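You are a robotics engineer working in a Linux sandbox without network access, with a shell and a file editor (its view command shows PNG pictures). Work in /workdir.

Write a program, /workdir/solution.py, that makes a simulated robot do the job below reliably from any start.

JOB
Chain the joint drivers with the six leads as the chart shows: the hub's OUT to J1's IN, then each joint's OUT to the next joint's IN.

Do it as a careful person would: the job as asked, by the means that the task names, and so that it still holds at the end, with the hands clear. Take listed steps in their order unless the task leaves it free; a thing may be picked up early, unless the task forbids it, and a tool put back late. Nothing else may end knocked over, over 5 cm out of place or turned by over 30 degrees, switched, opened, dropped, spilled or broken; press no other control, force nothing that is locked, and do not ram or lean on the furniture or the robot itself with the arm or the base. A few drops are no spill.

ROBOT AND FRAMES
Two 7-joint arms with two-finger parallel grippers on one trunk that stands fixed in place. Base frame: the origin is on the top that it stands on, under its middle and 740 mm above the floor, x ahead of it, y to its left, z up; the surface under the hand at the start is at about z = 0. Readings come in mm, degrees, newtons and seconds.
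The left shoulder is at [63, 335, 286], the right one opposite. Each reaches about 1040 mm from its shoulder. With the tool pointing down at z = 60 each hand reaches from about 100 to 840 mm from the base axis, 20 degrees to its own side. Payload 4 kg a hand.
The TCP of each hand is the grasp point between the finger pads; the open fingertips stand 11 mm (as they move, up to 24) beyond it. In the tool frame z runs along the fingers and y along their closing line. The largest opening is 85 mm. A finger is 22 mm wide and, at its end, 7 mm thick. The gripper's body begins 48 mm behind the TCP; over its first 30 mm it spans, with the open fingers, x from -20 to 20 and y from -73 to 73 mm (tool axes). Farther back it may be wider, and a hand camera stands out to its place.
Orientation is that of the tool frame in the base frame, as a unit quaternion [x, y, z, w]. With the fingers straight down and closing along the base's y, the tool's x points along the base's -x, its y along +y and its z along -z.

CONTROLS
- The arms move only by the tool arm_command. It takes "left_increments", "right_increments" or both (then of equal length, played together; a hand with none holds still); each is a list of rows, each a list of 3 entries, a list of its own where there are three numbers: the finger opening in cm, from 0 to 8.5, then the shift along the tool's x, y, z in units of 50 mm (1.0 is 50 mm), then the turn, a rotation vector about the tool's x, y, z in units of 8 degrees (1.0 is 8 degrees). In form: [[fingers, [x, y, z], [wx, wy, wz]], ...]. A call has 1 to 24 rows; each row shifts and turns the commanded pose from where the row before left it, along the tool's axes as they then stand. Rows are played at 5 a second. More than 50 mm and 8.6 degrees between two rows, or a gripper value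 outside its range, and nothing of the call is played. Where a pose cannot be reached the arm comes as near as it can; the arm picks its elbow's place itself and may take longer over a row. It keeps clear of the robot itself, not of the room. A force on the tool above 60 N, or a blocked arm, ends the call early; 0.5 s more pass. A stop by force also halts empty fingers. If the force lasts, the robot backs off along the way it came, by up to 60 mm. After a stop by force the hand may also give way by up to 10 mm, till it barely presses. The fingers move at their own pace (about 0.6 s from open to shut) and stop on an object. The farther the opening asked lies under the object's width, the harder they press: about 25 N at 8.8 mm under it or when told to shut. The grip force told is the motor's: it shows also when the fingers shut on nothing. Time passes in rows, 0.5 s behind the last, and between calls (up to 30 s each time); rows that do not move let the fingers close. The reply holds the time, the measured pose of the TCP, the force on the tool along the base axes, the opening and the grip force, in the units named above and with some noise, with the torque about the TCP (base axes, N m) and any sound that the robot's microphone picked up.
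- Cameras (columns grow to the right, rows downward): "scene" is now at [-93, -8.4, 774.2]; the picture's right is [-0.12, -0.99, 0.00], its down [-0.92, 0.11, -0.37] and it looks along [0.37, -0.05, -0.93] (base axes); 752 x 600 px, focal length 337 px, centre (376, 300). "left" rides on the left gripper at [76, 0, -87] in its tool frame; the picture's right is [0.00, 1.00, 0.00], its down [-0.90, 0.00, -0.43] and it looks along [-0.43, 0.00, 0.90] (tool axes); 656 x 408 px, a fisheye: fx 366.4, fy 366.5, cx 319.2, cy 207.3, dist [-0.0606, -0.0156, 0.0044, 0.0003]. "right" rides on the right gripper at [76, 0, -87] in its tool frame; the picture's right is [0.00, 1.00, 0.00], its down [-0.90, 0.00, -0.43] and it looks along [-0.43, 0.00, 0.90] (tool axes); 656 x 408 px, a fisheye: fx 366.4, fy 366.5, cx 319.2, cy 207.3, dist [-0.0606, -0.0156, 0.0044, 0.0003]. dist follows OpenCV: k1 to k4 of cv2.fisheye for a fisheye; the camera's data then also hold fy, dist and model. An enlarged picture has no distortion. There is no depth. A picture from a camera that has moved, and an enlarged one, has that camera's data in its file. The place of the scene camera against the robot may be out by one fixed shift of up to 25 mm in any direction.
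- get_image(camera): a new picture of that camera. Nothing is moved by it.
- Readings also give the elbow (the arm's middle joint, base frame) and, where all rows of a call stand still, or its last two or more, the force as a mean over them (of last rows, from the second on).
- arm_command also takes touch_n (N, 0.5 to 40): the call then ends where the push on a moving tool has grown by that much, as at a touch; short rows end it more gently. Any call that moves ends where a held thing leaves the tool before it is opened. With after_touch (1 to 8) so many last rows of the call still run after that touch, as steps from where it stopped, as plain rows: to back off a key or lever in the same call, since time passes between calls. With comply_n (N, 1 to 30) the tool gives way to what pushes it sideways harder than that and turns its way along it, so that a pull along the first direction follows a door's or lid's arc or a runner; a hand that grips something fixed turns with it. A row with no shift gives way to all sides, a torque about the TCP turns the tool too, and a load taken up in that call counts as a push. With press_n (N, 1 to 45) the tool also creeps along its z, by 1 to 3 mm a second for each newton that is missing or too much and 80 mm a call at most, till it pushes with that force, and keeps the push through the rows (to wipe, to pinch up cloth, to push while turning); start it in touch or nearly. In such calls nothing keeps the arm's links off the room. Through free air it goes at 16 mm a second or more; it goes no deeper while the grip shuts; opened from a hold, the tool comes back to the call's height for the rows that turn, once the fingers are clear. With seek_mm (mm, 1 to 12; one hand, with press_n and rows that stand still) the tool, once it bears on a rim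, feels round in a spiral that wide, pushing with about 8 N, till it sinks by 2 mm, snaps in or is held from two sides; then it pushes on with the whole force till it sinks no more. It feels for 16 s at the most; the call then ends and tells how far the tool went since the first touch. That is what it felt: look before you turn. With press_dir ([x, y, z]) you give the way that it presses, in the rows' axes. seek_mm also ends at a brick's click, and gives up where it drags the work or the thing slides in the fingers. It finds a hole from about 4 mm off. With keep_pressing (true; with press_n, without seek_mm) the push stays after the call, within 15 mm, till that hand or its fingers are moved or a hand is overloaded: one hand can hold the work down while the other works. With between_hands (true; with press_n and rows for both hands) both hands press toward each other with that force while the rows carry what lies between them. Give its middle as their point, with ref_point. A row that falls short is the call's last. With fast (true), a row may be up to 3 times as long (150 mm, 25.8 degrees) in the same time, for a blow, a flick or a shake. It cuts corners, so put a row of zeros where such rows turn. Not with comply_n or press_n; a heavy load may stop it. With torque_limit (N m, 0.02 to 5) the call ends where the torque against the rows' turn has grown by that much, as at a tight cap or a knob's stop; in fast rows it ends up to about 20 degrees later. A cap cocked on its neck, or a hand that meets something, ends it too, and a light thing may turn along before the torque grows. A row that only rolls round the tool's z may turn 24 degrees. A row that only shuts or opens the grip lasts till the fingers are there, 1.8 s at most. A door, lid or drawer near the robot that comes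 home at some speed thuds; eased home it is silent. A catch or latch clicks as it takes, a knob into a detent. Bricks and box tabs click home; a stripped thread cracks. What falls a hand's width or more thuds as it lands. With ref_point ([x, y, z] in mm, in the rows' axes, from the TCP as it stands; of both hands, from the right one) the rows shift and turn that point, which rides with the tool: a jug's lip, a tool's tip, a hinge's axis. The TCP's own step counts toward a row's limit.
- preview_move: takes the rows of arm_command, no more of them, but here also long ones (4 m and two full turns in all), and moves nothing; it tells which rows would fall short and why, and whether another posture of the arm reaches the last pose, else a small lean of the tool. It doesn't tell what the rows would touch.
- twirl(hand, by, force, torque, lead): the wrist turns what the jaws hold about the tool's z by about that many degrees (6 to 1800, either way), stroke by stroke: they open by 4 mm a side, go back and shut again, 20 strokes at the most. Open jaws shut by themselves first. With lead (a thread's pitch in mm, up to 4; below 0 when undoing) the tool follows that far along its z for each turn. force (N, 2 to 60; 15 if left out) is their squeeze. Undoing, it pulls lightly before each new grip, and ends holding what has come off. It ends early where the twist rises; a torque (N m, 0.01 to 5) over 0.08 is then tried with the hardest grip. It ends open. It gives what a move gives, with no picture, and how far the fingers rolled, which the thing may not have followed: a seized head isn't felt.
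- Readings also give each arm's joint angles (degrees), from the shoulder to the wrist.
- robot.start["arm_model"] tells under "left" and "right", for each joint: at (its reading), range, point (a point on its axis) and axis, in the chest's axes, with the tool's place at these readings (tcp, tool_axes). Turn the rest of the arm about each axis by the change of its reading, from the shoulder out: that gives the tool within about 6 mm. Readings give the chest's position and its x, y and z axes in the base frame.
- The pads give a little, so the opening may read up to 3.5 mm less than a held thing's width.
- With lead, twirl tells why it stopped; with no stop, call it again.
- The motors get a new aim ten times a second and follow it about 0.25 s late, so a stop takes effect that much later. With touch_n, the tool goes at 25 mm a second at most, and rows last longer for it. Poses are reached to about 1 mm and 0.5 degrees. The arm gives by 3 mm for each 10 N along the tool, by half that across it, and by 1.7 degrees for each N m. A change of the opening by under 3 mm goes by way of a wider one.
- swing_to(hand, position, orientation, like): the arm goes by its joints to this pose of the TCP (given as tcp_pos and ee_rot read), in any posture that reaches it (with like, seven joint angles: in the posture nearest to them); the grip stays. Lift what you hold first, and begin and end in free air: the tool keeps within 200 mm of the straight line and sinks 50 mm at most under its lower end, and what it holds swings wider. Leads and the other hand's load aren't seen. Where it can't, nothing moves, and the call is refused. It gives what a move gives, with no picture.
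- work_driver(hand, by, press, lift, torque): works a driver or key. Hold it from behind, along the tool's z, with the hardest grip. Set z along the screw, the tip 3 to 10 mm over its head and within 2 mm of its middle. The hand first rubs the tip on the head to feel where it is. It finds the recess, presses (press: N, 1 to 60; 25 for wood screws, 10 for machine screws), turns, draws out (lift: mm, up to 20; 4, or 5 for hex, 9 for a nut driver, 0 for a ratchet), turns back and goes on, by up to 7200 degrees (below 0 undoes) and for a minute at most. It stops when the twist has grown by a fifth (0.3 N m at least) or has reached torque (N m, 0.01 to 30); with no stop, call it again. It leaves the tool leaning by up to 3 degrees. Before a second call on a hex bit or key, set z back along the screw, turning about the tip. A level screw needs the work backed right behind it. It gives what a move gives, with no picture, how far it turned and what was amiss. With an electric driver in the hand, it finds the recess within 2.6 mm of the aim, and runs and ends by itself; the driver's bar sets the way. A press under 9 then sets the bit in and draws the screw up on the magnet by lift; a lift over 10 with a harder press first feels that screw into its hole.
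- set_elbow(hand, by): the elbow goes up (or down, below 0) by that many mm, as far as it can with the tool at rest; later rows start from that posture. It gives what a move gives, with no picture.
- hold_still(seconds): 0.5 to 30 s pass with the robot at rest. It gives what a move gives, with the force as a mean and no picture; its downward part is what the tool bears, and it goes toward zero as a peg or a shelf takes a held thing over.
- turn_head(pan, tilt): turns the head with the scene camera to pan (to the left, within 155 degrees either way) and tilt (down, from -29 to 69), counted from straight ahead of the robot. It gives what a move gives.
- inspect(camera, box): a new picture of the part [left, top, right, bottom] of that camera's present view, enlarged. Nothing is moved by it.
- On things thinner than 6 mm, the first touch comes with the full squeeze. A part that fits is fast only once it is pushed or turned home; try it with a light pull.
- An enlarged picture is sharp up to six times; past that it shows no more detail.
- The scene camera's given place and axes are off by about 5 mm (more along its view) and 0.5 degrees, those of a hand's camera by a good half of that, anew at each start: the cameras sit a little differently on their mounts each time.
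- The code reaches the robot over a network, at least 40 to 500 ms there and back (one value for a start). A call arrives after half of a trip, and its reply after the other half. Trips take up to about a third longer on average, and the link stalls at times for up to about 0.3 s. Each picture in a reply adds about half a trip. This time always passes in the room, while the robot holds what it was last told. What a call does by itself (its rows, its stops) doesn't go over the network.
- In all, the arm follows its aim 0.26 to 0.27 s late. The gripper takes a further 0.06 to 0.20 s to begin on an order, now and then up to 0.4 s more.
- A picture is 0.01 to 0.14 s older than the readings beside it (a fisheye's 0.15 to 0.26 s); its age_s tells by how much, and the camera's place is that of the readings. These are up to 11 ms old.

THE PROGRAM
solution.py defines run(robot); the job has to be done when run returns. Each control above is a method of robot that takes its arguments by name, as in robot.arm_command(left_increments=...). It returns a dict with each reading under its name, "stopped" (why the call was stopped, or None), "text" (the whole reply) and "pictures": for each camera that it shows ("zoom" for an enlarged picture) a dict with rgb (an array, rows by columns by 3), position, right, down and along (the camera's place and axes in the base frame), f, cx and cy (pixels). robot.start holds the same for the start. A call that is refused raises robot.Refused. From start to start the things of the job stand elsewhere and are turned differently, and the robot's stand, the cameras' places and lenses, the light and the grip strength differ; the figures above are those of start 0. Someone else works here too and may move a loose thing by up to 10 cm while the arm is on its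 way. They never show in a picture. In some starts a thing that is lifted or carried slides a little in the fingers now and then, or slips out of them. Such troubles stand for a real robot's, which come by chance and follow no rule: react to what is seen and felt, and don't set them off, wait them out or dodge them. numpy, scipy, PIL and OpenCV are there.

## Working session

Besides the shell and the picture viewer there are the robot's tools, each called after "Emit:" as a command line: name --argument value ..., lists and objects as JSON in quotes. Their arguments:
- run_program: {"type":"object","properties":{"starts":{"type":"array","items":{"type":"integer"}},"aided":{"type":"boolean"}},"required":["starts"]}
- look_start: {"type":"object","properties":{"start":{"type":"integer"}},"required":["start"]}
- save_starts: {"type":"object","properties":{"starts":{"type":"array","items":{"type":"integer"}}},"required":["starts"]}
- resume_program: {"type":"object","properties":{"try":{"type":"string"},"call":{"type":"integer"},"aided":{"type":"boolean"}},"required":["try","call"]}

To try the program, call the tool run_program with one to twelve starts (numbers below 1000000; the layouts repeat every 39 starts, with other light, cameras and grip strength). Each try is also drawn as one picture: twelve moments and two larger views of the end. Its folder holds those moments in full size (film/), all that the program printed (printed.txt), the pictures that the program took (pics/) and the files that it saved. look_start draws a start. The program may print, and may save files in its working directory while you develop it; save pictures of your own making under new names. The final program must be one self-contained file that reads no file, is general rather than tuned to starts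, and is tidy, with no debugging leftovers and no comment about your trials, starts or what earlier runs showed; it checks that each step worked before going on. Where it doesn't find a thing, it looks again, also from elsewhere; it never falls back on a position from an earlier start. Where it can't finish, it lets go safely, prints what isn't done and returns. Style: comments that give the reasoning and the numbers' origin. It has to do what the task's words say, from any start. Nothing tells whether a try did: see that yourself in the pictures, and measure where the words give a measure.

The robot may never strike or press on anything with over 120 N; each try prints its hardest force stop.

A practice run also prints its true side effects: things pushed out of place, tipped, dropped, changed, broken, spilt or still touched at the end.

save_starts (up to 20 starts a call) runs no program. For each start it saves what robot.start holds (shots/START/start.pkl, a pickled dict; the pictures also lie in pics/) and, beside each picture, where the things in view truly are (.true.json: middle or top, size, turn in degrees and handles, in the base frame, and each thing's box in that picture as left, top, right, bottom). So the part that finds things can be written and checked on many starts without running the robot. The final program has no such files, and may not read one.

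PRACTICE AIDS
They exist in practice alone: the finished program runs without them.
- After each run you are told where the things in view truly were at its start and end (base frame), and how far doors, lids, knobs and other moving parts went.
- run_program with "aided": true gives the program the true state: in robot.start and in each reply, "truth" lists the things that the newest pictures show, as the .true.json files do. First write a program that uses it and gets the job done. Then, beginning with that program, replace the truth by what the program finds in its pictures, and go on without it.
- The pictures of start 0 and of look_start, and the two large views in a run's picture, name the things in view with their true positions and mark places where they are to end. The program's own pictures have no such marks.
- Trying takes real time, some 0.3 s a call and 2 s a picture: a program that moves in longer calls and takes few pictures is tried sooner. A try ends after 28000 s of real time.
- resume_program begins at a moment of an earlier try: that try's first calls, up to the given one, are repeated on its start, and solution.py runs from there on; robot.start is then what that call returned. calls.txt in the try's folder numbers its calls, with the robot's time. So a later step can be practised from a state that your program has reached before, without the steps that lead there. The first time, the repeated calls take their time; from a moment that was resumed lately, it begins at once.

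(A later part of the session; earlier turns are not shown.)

View /workdir/tmp/end_a.png

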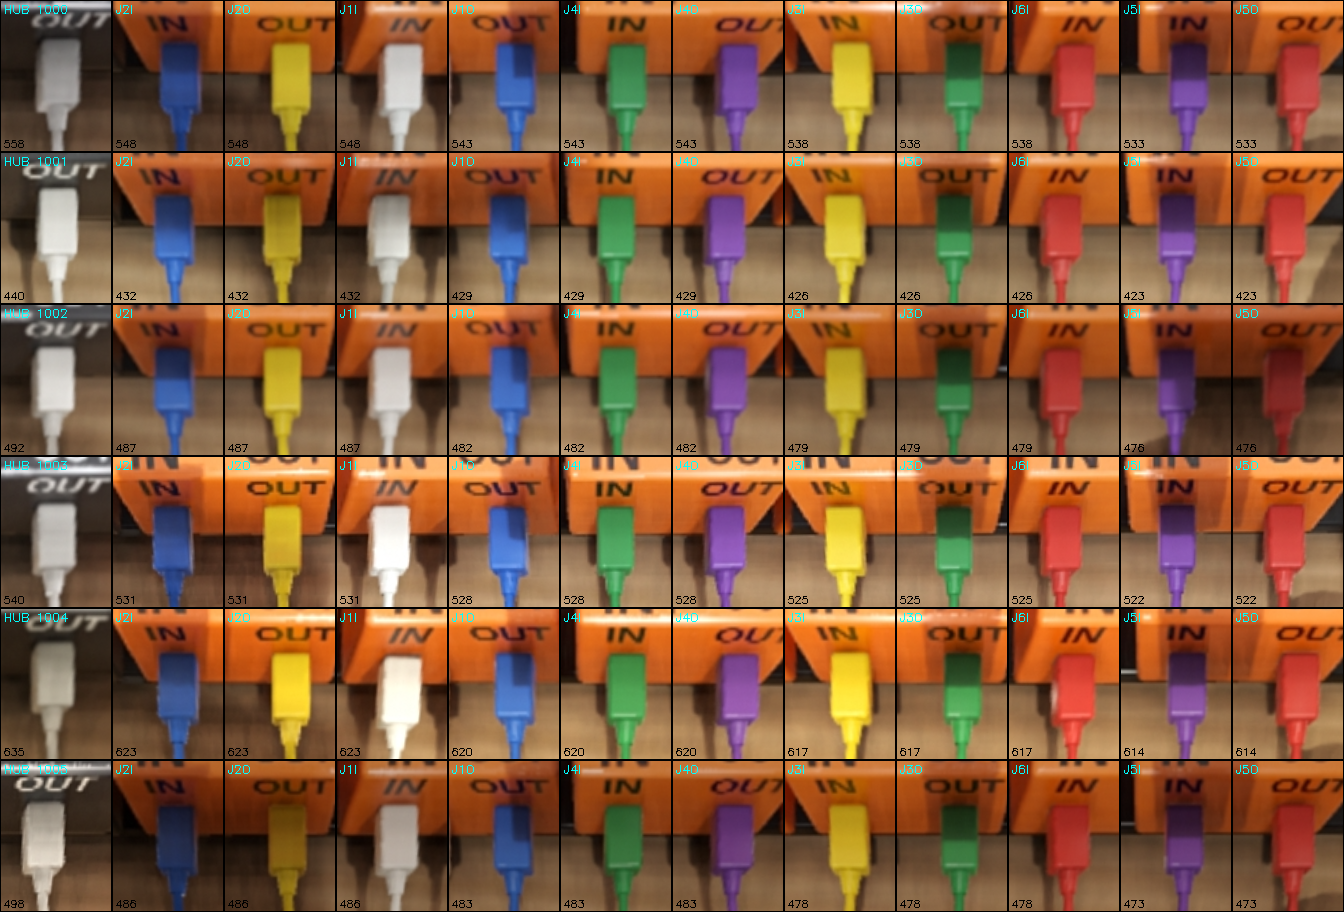

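View /workdir/tmp/end_b.png

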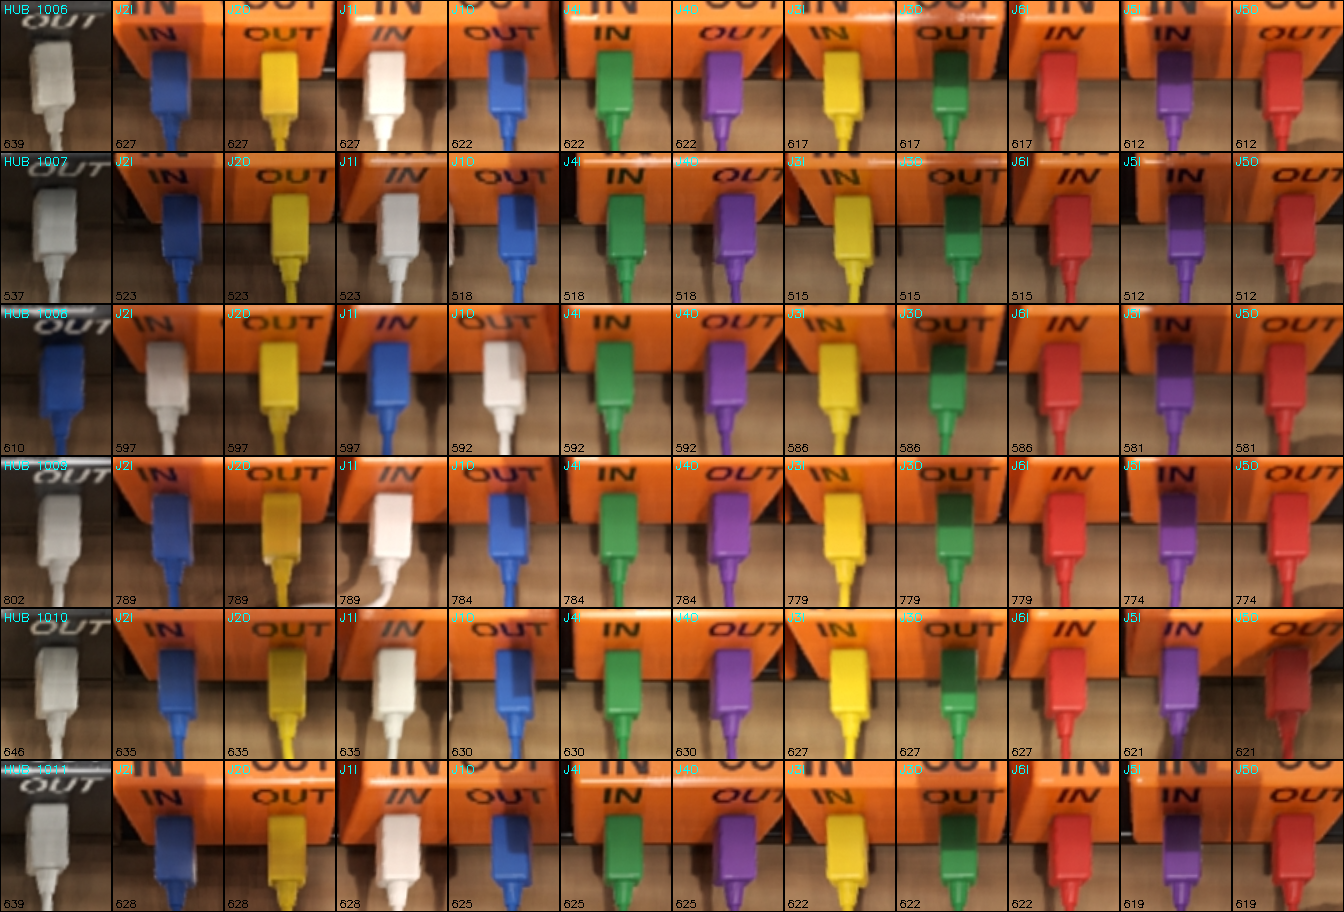

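Emit:
run_program --starts '[1012,1013,1014,1015,1016,1017,1018,1019,1020,1021,1022,1023]'

```text
start 1012: the program ran to its end; ended at 944 s after 607 calls; force stops 0; side effects: none; picture: runs/040_start1012/film.png
truly, at the start (base frame, mm): red lead middle [45.0, 136.0, 5.0]; red plug middle [114.0, 221.0, 7.0], turned -51.0 degrees; red plug middle [142.0, 181.0, 7.0], turned -51.0 degrees; white lead middle [43.0, 126.0, 4.0]; white plug middle [150.0, 123.0, 7.0], turned -108.0 degrees; white plug middle [137.0, 70.0, 7.0], turned -106.0 degrees; blue lead middle [49.0, 8.0, 3.0]; blue plug middle [158.0, 2.0, 7.0], turned -107.0 degrees; blue plug middle [143.0, -47.0, 7.0], turned -107.0 degrees; yellow lead middle [100.0, -95.0, 3.0]; yellow plug middle [208.0, -78.0, 7.0], turned -95.0 degrees; yellow plug middle [203.0, -130.0, 7.0], turned -95.0 degrees; green lead middle [105.0, -215.0, 3.0]; green plug middle [203.0, -169.0, 7.0], turned -79.0 degrees; green plug middle [213.0, -220.0, 7.0], turned -79.0 degrees; purple lead middle [107.0, -328.0, 3.0]
truly, at the end (base frame, mm): red lead middle [158.0, -265.0, 22.0]; red plug middle [257.0, -214.0, 40.0], turned -90.0 degrees; red plug middle [257.0, -336.0, 40.0], turned -90.0 degrees; white lead middle [159.0, 123.0, 21.0]; white plug middle [257.0, 198.0, 40.0], turned -90.0 degrees; white plug middle [256.0, 45.0, 40.0], turned -93.0 degrees; blue lead middle [156.0, 70.0, 21.0]; blue plug middle [257.0, 130.0, 40.0], turned -90.0 degrees; blue plug middle [257.0, 8.0, 40.0], turned -90.0 degrees; yellow lead middle [170.0, -16.0, 25.0]; yellow plug middle [257.0, 94.0, 40.0], turned -90.0 degrees; yellow plug middle [257.0, -128.0, 40.0], turned -90.0 degrees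; green lead middle [157.0, -103.0, 21.0]; green plug middle [257.0, -42.0, 40.0], turned -90.0 degrees; green plug middle [257.0, -164.0, 40.0], turned -90.0 degrees; purple lead middle [170.0, -191.0, 27.0]
The chain is complete.

start 1013: the program ran to its end; ended at 739 s after 492 calls; force stops 0; side effects: none; picture: runs/040_start1013/film.png
truly, at the start (base frame, mm): red lead middle [69.0, 227.0, 3.0]; red plug middle [174.0, 257.0, 7.0], turned -88.0 degrees; red plug middle [176.0, 205.0, 7.0], turned -88.0 degrees; white lead middle [26.0, 142.0, 3.0]; white plug middle [129.0, 110.0, 7.0], turned -121.0 degrees; white plug middle [102.0, 65.0, 7.0], turned -121.0 degrees; blue lead middle [93.0, -14.0, 3.0]; blue plug middle [190.0, 35.0, 7.0], turned -77.0 degrees; blue plug middle [202.0, -15.0, 7.0], turned -77.0 degrees; yellow lead middle [53.0, -93.0, 4.0]; yellow plug middle [157.0, -61.0, 7.0], turned -85.0 degrees; yellow plug middle [159.0, -115.0, 7.0], turned -89.0 degrees; green lead middle [110.0, -153.0, 3.0]; green plug middle [217.0, -160.0, 7.0], turned -112.0 degrees; green plug middle [203.0, -211.0, 7.0], turned -108.0 degrees; purple lead middle [93.0, -302.0, 3.0]
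truly, at the end (base frame, mm): red lead middle [157.0, -276.0, 19.0]; red plug middle [257.0, -214.0, 40.0], turned -90.0 degrees; red plug middle [257.0, -336.0, 40.0], turned -90.0 degrees; white lead middle [160.0, 122.0, 20.0]; white plug middle [257.0, 198.0, 40.0], turned -90.0 degrees; white plug middle [257.0, 44.0, 40.0], turned -90.0 degrees; blue lead middle [157.0, 69.0, 21.0]; blue plug middle [257.0, 130.0, 40.0], turned -90.0 degrees; blue plug middle [257.0, 8.0, 40.0], turned -90.0 degrees; yellow lead middle [169.0, -17.0, 25.0]; yellow plug middle [257.0, 94.0, 40.0], turned -90.0 degrees; yellow plug middle [257.0, -128.0, 40.0], turned -90.0 degrees; green lead middle [157.0, -103.0, 22.0]; green plug middle [257.0, -42.0, 40.0], turned -90.0 degrees; green plug middle [257.0, -164.0, 40.0], turned -90.0 degrees; purple lead middle [169.0, -189.0, 28.0]
The chain is complete.

start 1014: the program ran to its end; ended at 681 s after 470 calls; force stops 0; side effects: none; picture: runs/040_start1014/film.png
truly, at the start (base frame, mm): red lead middle [40.0, 149.0, 6.0]; red plug middle [115.0, 219.0, 7.0], turned -66.0 degrees; red plug middle [147.0, 184.0, 7.0], turned -61.0 degrees; white lead middle [47.0, 111.0, 3.0]; white plug middle [157.0, 106.0, 7.0], turned -106.0 degrees; white plug middle [138.0, 59.0, 7.0], turned -99.0 degrees; blue lead middle [95.0, -31.0, 3.0]; blue plug middle [199.0, -1.0, 7.0], turned -88.0 degrees; blue plug middle [201.0, -53.0, 7.0], turned -88.0 degrees; yellow lead middle [74.0, -109.0, 3.0]; yellow plug middle [181.0, -95.0, 7.0], turned -97.0 degrees; yellow plug middle [175.0, -147.0, 7.0], turned -97.0 degrees; green lead middle [122.0, -219.0, 3.0]; green plug middle [228.0, -199.0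, 7.0], turned -94.0 degrees; green plug middle [225.0, -251.0, 7.0], turned -94.0 degrees; purple lead middle [123.0, -362.0, 3.0]
truly, at the end (base frame, mm): red lead middle [157.0, -276.0, 19.0]; red plug middle [257.0, -214.0, 39.0], turned -90.0 degrees; red plug middle [257.0, -336.0, 40.0], turned -90.0 degrees; white lead middle [160.0, 121.0, 21.0]; white plug middle [257.0, 198.0, 40.0], turned -90.0 degrees; white plug middle [257.0, 44.0, 40.0], turned -90.0 degrees; blue lead middle [156.0, 69.0, 21.0]; blue plug middle [257.0, 130.0, 40.0], turned -90.0 degrees; blue plug middle [257.0, 8.0, 40.0], turned -90.0 degrees; yellow lead middle [169.0, -17.0, 26.0]; yellow plug middle [257.0, 94.0, 40.0], turned -90.0 degrees; yellow plug middle [257.0, -128.0, 41.0], turned -91.0 degrees; green lead middle [157.0, -103.0, 22.0]; green plug middle [257.0, -42.0, 40.0], turned -90.0 degrees; green plug middle [257.0, -164.0, 41.0], turned -90.0 degrees; purple lead middle [168.0, -189.0, 28.0]
The chain is complete.

start 1015: the program ran to its end; ended at 776 s after 525 calls; force stops 0; side effects: none; picture: runs/040_start1015/film.png
truly, at the start (base frame, mm): red lead middle [68.0, 183.0, 3.0]; red plug middle [166.0, 230.0, 7.0], turned -78.0 degrees; red plug middle [177.0, 179.0, 7.0], turned -78.0 degrees; white lead middle [21.0, 41.0, 3.0]; white plug middle [106.0, 108.0, 7.0], turned -66.0 degrees; white plug middle [127.0, 60.0, 7.0], turned -66.0 degrees; blue lead middle [105.0, -26.0, 4.0]; blue plug middle [187.0, 38.0, 7.0], turned -71.0 degrees; blue plug middle [217.0, -8.0, 7.0], turned -69.0 degrees; yellow lead middle [89.0, -57.0, 4.0]; yellow plug middle [199.0, -53.0, 7.0], turned -98.0 degrees; yellow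 plug middle [186.0, -104.0, 7.0], turned -103.0 degrees; green lead middle [-29.0, -141.0, 3.0]; green plug middle [76.0, -113.0, 7.0], turned -89.0 degrees; green plug middle [77.0, -165.0, 7.0], turned -89.0 degrees; purple lead middle [113.0, -314.0, 3.0]
truly, at the end (base frame, mm): red lead middle [157.0, -276.0, 19.0]; red plug middle [257.0, -214.0, 40.0], turned -90.0 degrees; red plug middle [257.0, -336.0, 40.0], turned -90.0 degrees; white lead middle [160.0, 121.0, 20.0]; white plug middle [257.0, 198.0, 40.0], turned -90.0 degrees; white plug middle [257.0, 44.0, 40.0], turned -90.0 degrees; blue lead middle [156.0, 68.0, 21.0]; blue plug middle [257.0, 130.0, 40.0], turned -90.0 degrees; blue plug middle [257.0, 8.0, 40.0], turned -90.0 degrees; yellow lead middle [170.0, -16.0, 22.0]; yellow plug middle [257.0, 94.0, 40.0], turned -90.0 degrees; yellow plug middle [257.0, -128.0, 40.0], turned -90.0 degrees; green lead middle [157.0, -101.0, 21.0]; green plug middle [257.0, -42.0, 40.0], turned -90.0 degrees; green plug middle [257.0, -164.0, 40.0], turned -90.0 degrees; purple lead middle [169.0, -189.0, 27.0]
The chain is complete.

start 1016: the program ran to its end; ended at 725 s after 483 calls; force stops 0; side effects: none; picture: runs/040_start1016/film.png
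truly, at the start (base frame, mm): red lead middle [44.0, 261.0, 3.0]; red plug middle [152.0, 248.0, 7.0], turned -111.0 degrees; red plug middle [133.0, 199.0, 7.0], turned -111.0 degrees; white lead middle [82.0, 77.0, 5.0]; white plug middle [177.0, 132.0, 7.0], turned -72.0 degrees; white plug middle [188.0, 83.0, 7.0], turned -74.0 degrees; blue lead middle [103.0, 34.0, 3.0]; blue plug middle [213.0, 17.0, 7.0], turned -111.0 degrees; blue plug middle [189.0, -29.0, 7.0], turned -108.0 degrees; yellow lead middle [58.0, -102.0, 3.0]; yellow plug middle [164.0, -77.0, 7.0], turned -91.0 degrees; yellow plug middle [163.0, -129.0, 7.0], turned -91.0 degrees; green lead middle [76.0, -224.0, 3.0]; green plug middle [177.0, -185.0, 7.0], turned -83.0 degrees; green plug middle [183.0, -237.0, 7.0], turned -83.0 degrees; purple lead middle [94.0, -371.0, 3.0]
truly, at the end (base frame, mm): red lead middle [157.0, -277.0, 19.0]; red plug middle [257.0, -214.0, 40.0], turned -90.0 degrees; red plug middle [257.0, -336.0, 40.0], turned -90.0 degrees; white lead middle [159.0, 123.0, 20.0]; white plug middle [257.0, 198.0, 40.0], turned -90.0 degrees; white plug middle [257.0, 44.0, 39.0], turned -90.0 degrees; blue lead middle [157.0, 69.0, 21.0]; blue plug middle [257.0, 130.0, 40.0], turned -90.0 degrees; blue plug middle [257.0, 8.0, 40.0], turned -90.0 degrees; yellow lead middle [170.0, -16.0, 25.0]; yellow plug middle [257.0, 94.0, 40.0], turned -90.0 degrees; yellow plug middle [257.0, -128.0, 40.0], turned -90.0 degrees; green lead middle [157.0, -103.0, 21.0]; green plug middle [257.0, -42.0, 40.0], turned -90.0 degrees; green plug middle [257.0, -164.0, 40.0], turned -90.0 degrees; purple lead middle [169.0, -189.0, 27.0]
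The chain is complete.

start 1017: the program ran to its end; ended at 596 s after 426 calls; force stops 0; side effects: none; picture: runs/040_start1017/film.png
truly, at the start (base frame, mm): red lead middle [98.0, 183.0, 3.0]; red plug middle [202.0, 214.0, 7.0], turned -87.0 degrees; red plug middle [205.0, 162.0, 7.0], turned -87.0 degrees; white lead middle [28.0, 38.0, 3.0]; white plug middle [109.0, 111.0, 7.0], turned -62.0 degrees; white plug middle [133.0, 65.0, 7.0], turned -62.0 degrees; blue lead middle [117.0, 33.0, 8.0]; blue plug middle [224.0, 26.0, 7.0], turned -108.0 degrees; blue plug middle [208.0, -23.0, 7.0], turned -108.0 degrees; yellow lead middle [57.0, -111.0, 3.0]; yellow plug middle [158.0, -71.0, 7.0], turned -83.0 degrees; yellow plug middle [165.0, -123.0, 7.0], turned -83.0 degrees; green lead middle [54.0, -230.0, 4.0]; green plug middle [159.0, -193.0, 7.0], turned -81.0 degrees; green plug middle [157.0, -243.0, 7.0], turned -82.0 degrees; purple lead middle [107.0, -267.0, 3.0]
truly, at the end (base frame, mm): red lead middle [158.0, -276.0, 19.0]; red plug middle [257.0, -214.0, 40.0], turned -90.0 degrees; red plug middle [257.0, -336.0, 40.0], turned -90.0 degrees; white lead middle [159.0, 123.0, 21.0]; white plug middle [257.0, 198.0, 40.0], turned -90.0 degrees; white plug middle [257.0, 45.0, 40.0], turned -92.0 degrees; blue lead middle [156.0, 69.0, 23.0]; blue plug middle [257.0, 130.0, 40.0], turned -90.0 degrees; blue plug middle [257.0, 8.0, 40.0], turned -90.0 degrees; yellow lead middle [170.0, -17.0, 24.0]; yellow plug middle [257.0, 94.0, 40.0], turned -90.0 degrees; yellow plug middle [257.0, -128.0, 40.0], turned -90.0 degrees; green lead middle [157.0, -103.0, 21.0]; green plug middle [257.0, -42.0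, 40.0], turned -90.0 degrees; green plug middle [257.0, -164.0, 40.0], turned -90.0 degrees; purple lead middle [169.0, -189.0, 27.0]
The chain is complete.

start 1018: the program ran to its end; ended at 774 s after 600 calls; force stops 0; side effects: none; picture: runs/040_start1018/film.png
truly, at the start (base frame, mm): red lead middle [52.0, 291.0, 3.0]; red plug middle [159.0, 273.0, 7.0], turned -113.0 degrees; red plug middle [139.0, 225.0, 7.0], turned -113.0 degrees; white lead middle [11.0, 174.0, 3.0]; white plug middle [119.0, 176.0, 7.0], turned -104.0 degrees; white plug middle [107.0, 125.0, 7.0], turned -104.0 degrees; blue lead middle [56.0, 10.0, 3.0]; blue plug middle [147.0, 69.0, 7.0], turned -71.0 degrees; blue plug middle [164.0, 20.0, 7.0], turned -71.0 degrees; yellow lead middle [2.0, -49.0, 4.0]; yellow plug middle [108.0, -21.0, 7.0], turned -87.0 degrees; yellow plug middle [107.0, -73.0, 7.0], turned -89.0 degrees; green lead middle [55.0, -176.0, 3.0]; green plug middle [158.0, -147.0, 7.0], turned -85.0 degrees; green plug middle [163.0, -199.0, 7.0], turned -85.0 degrees; purple lead middle [-27.0, -241.0, 3.0]
truly, at the end (base frame, mm): red lead middle [108.0, -226.0, 19.0]; red plug middle [207.0, -164.0, 40.0], turned -90.0 degrees; red plug middle [207.0, -286.0, 40.0], turned -90.0 degrees; white lead middle [110.0, 172.0, 21.0]; white plug middle [207.0, 248.0, 40.0], turned -90.0 degrees; white plug middle [207.0, 94.0, 40.0], turned -90.0 degrees; blue lead middle [106.0, 117.0, 21.0]; blue plug middle [207.0, 180.0, 40.0], turned -90.0 degrees; blue plug middle [206.0, 58.0, 40.0], turned -90.0 degrees; yellow lead middle [119.0, 33.0, 25.0]; yellow plug middle [207.0, 144.0, 40.0], turned -89.0 degrees;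 yellow plug middle [207.0, -78.0, 40.0], turned -90.0 degrees; green lead middle [107.0, -48.0, 22.0]; green plug middle [207.0, 8.0, 40.0], turned -90.0 degrees; green plug middle [207.0, -114.0, 41.0], turned -91.0 degrees; purple lead middle [119.0, -139.0, 27.0]
The chain is complete.

start 1019: the program ran to its end; ended at 769 s after 549 calls; force stops 0; side effects: none; picture: runs/040_start1019/film.png
truly, at the start (base frame, mm): red lead middle [14.0, 167.0, 3.0]; red plug middle [104.0, 228.0, 7.0], turned -69.0 degrees; red plug middle [122.0, 180.0, 7.0], turned -69.0 degrees; white lead middle [56.0, 95.0, 3.0]; white plug middle [163.0, 115.0, 7.0], turned -94.0 degrees; white plug middle [160.0, 64.0, 7.0], turned -94.0 degrees; blue lead middle [80.0, 50.0, 4.0]; blue plug middle [180.0, 6.0, 7.0], turned -128.0 degrees; blue plug middle [148.0, -34.0, 7.0], turned -127.0 degrees; yellow lead middle [96.0, -83.0, 4.0]; yellow plug middle [204.0, -91.0, 7.0], turned -109.0 degrees; yellow plug middle [187.0, -140.0, 7.0], turned -109.0 degrees; green lead middle [-7.0, -129.0, 3.0]; green plug middle [99.0, -105.0, 7.0], turned -91.0 degrees; green plug middle [97.0, -157.0, 7.0], turned -91.0 degrees; purple lead middle [112.0, -285.0, 3.0]
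truly, at the end (base frame, mm): red lead middle [157.0, -276.0, 19.0]; red plug middle [257.0, -214.0, 39.0], turned -90.0 degrees; red plug middle [257.0, -336.0, 40.0], turned -90.0 degrees; white lead middle [168.0, 130.0, 22.0]; white plug middle [257.0, 198.0, 40.0], turned -90.0 degrees; white plug middle [257.0, 44.0, 40.0], turned -90.0 degrees; blue lead middle [157.0, 76.0, 23.0]; blue plug middle [257.0, 130.0, 40.0], turned -90.0 degrees; blue plug middle [256.0, 8.0, 40.0], turned -91.0 degrees; yellow lead middle [168.0, -17.0, 25.0]; yellow plug middle [257.0, 94.0, 39.0], turned -89.0 degrees; yellow plug middle [257.0, -128.0, 40.0], turned -90.0 degrees; green lead middle [157.0, -103.0, 21.0]; green plug middle [257.0, -42.0, 40.0], turned -90.0 degrees; green plug middle [257.0, -164.0, 40.0], turned -90.0 degrees; purple lead middle [169.0, -189.0, 27.0]
The chain is complete.

start 1020: the program ran to its end; ended at 1061 s after 680 calls; force stops 0; side effects: none; picture: runs/040_start1020/film.png
truly, at the start (base frame, mm): red lead middle [72.0, 207.0, 3.0]; red plug middle [174.0, 243.0, 7.0], turned -84.0 degrees; red plug middle [180.0, 192.0, 7.0], turned -84.0 degrees; white lead middle [20.0, 54.0, 4.0]; white plug middle [110.0, 118.0, 7.0], turned -71.0 degrees; white plug middle [126.0, 64.0, 7.0], turned -67.0 degrees; blue lead middle [113.0, 22.0, 3.0]; blue plug middle [221.0, 39.0, 7.0], turned -93.0 degrees; blue plug middle [215.0, -12.0, 7.0], turned -98.0 degrees; yellow lead middle [25.0, -95.0, 3.0]; yellow plug middle [127.0, -58.0, 7.0], turned -84.0 degrees; yellow plug middle [133.0, -109.0, 7.0], turned -84.0 degrees; green lead middle [58.0, -268.0, 3.0]; green plug middle [138.0, -196.0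, 7.0], turned -62.0 degrees; green plug middle [163.0, -242.0, 7.0], turned -62.0 degrees; purple lead middle [75.0, -352.0, 3.0]
truly, at the end (base frame, mm): red lead middle [157.0, -276.0, 21.0]; red plug middle [257.0, -214.0, 41.0], turned -90.0 degrees; red plug middle [257.0, -336.0, 41.0], turned -90.0 degrees; white lead middle [160.0, 121.0, 21.0]; white plug middle [257.0, 198.0, 40.0], turned -90.0 degrees; white plug middle [257.0, 44.0, 40.0], turned -90.0 degrees; blue lead middle [157.0, 71.0, 21.0]; blue plug middle [257.0, 130.0, 40.0], turned -90.0 degrees; blue plug middle [257.0, 8.0, 40.0], turned -90.0 degrees; yellow lead middle [170.0, -17.0, 25.0]; yellow plug middle [257.0, 94.0, 40.0], turned -90.0 degrees; yellow plug middle [257.0, -128.0, 40.0], turned -90.0 degrees; green lead middle [157.0, -103.0, 21.0]; green plug middle [257.0, -42.0, 40.0], turned -90.0 degrees; green plug middle [257.0, -164.0, 40.0], turned -90.0 degrees; purple lead middle [169.0, -189.0, 28.0]
The chain is complete.

start 1021: the program ran to its end; ended at 793 s after 531 calls; force stops 0; side effects: none; picture: runs/040_start1021/film.png
truly, at the start (base frame, mm): red lead middle [57.0, 232.0, 3.0]; red plug middle [165.0, 244.0, 7.0], turned -97.0 degrees; red plug middle [158.0, 192.0, 7.0], turned -97.0 degrees; white lead middle [45.0, 82.0, 3.0]; white plug middle [150.0, 109.0, 7.0], turned -90.0 degrees; white plug middle [150.0, 57.0, 7.0], turned -90.0 degrees; blue lead middle [52.0, -27.0, 3.0]; blue plug middle [157.0, -1.0, 7.0], turned -90.0 degrees; blue plug middle [158.0, -53.0, 7.0], turned -90.0 degrees; yellow lead middle [94.0, -107.0, 3.0]; yellow plug middle [201.0, -91.0, 7.0], turned -95.0 degrees; yellow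 plug middle [197.0, -142.0, 7.0], turned -95.0 degrees; green lead middle [-21.0, -105.0, 4.0]; green plug middle [88.0, -116.0, 7.0], turned -110.0 degrees; green plug middle [68.0, -165.0, 7.0], turned -109.0 degrees; purple lead middle [98.0, -226.0, 3.0]
truly, at the end (base frame, mm): red lead middle [157.0, -276.0, 19.0]; red plug middle [257.0, -214.0, 40.0], turned -90.0 degrees; red plug middle [257.0, -336.0, 40.0], turned -90.0 degrees; white lead middle [160.0, 121.0, 21.0]; white plug middle [257.0, 198.0, 40.0], turned -90.0 degrees; white plug middle [257.0, 44.0, 40.0], turned -90.0 degrees; blue lead middle [157.0, 69.0, 21.0]; blue plug middle [257.0, 130.0, 40.0], turned -90.0 degrees; blue plug middle [257.0, 8.0, 40.0], turned -90.0 degrees; yellow lead middle [171.0, -17.0, 22.0]; yellow plug middle [257.0, 94.0, 40.0], turned -90.0 degrees; yellow plug middle [257.0, -128.0, 40.0], turned -90.0 degrees; green lead middle [157.0, -103.0, 22.0]; green plug middle [257.0, -42.0, 41.0], turned -90.0 degrees; green plug middle [257.0, -164.0, 40.0], turned -90.0 degrees; purple lead middle [169.0, -189.0, 27.0]
The chain is complete.

start 1022: the program ran to its end; ended at 704 s after 468 calls; force stops 0; side effects: none; picture: runs/040_start1022/film.png
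truly, at the start (base frame, mm): red lead middle [65.0, 200.0, 3.0]; red plug middle [156.0, 259.0, 7.0], turned -71.0 degrees; red plug middle [173.0, 210.0, 7.0], turned -71.0 degrees; white lead middle [-47.0, 115.0, 3.0]; white plug middle [54.0, 154.0, 7.0], turned -83.0 degrees; white plug middle [60.0, 102.0, 7.0], turned -83.0 degrees; blue lead middle [-10.0, 25.0, 3.0]; blue plug middle [92.0, 61.0, 7.0], turned -84.0 degrees; blue plug middle [97.0, 9.0, 7.0], turned -84.0 degrees; yellow lead middle [31.0, -91.0, 3.0]; yellow plug middle [108.0, -29.0, 7.0], turned -73.0 degrees; yellow plug middle [147.0, -74.0, 7.0], turned -72.0 degrees; green lead middle [25.0, -139.0, 5.0]; green plug middle [133.0, -152.0, 7.0], turned -108.0 degrees; green plug middle [118.0, -189.0, 7.0], turned -107.0 degrees; purple lead middle [52.0, -330.0, 3.0]
truly, at the end (base frame, mm): red lead middle [108.0, -226.0, 19.0]; red plug middle [207.0, -164.0, 40.0], turned -90.0 degrees; red plug middle [207.0, -286.0, 40.0], turned -90.0 degrees; white lead middle [110.0, 171.0, 21.0]; white plug middle [207.0, 248.0, 40.0], turned -90.0 degrees; white plug middle [207.0, 94.0, 40.0], turned -90.0 degrees; blue lead middle [106.0, 118.0, 22.0]; blue plug middle [207.0, 180.0, 40.0], turned -90.0 degrees; blue plug middle [207.0, 58.0, 40.0], turned -90.0 degrees; yellow lead middle [119.0, 34.0, 26.0]; yellow plug middle [207.0, 144.0, 40.0], turned -90.0 degrees; yellow plug middle [207.0, -78.0, 40.0], turned -90.0 degrees; green lead middle [107.0, -53.0, 21.0]; green plug middle [207.0, 8.0, 40.0], turned -90.0 degrees; green plug middle [207.0, -114.0, 40.0], turned -90.0 degrees; purple lead middle [119.0, -139.0, 27.0]
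The chain is complete.

start 1023: the program ran to its end; ended at 1171 s after 853 calls; force stops 0; side effects: none; picture: runs/040_start1023/film.png
truly, at the start (base frame, mm): red lead middle [-85.0, 176.0, 3.0]; red plug middle [22.0, 195.0, 7.0], turned -93.0 degrees; red plug middle [19.0, 143.0, 7.0], turned -94.0 degrees; white lead middle [31.0, 133.0, 3.0]; white plug middle [135.0, 165.0, 7.0], turned -87.0 degrees; white plug middle [138.0, 113.0, 7.0], turned -87.0 degrees; blue lead middle [47.0, 28.0, 4.0]; blue plug middle [146.0, 74.0, 7.0], turned -79.0 degrees; blue plug middle [156.0, 23.0, 7.0], turned -82.0 degrees; yellow lead middle [30.0, -38.0, 4.0]; yellow plug middle [135.0, -14.0, 7.0], turned -93.0 degrees; yellow plug middle [135.0, -66.0, 7.0], turned -89.0 degrees; green lead middle [42.0, -149.0, 3.0]; green plug middle [151.0, -145.0, 7.0], turned -102.0 degrees; green plug middle [139.0, -196.0, 7.0], turned -102.0 degrees; purple lead middle [59.0, -317.0, 3.0]
truly, at the end (base frame, mm): red lead middle [107.0, -227.0, 19.0]; red plug middle [207.0, -164.0, 40.0], turned -90.0 degrees; red plug middle [207.0, -286.0, 40.0], turned -90.0 degrees; white lead middle [110.0, 172.0, 20.0]; white plug middle [207.0, 248.0, 40.0], turned -90.0 degrees; white plug middle [207.0, 94.0, 40.0], turned -90.0 degrees; blue lead middle [106.0, 118.0, 21.0]; blue plug middle [207.0, 180.0, 40.0], turned -90.0 degrees; blue plug middle [207.0, 58.0, 40.0], turned -91.0 degrees; yellow lead middle [121.0, 33.0, 22.0]; yellow plug middle [207.0, 144.0, 41.0], turned -89.0 degrees; yellow plug middle [207.0, -78.0, 40.0], turned -90.0 degrees; green lead middle [107.0, -53.0, 21.0]; green plug middle [207.0, 8.0, 40.0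], turned -90.0 degrees; green plug middle [207.0, -114.0, 40.0], turned -90.0 degrees; purple lead middle [119.0, -139.0, 27.0]
The chain is complete.
```

```bash
cd /workdir; python3 endcheck.py tmp/end_c.png 040_start101{2,3,4,5,6,7} && python3 endcheck.py tmp/end_d.png 040_start101{8,9} 040_start102{0,1,2,3}
```

```text
(no output)
```

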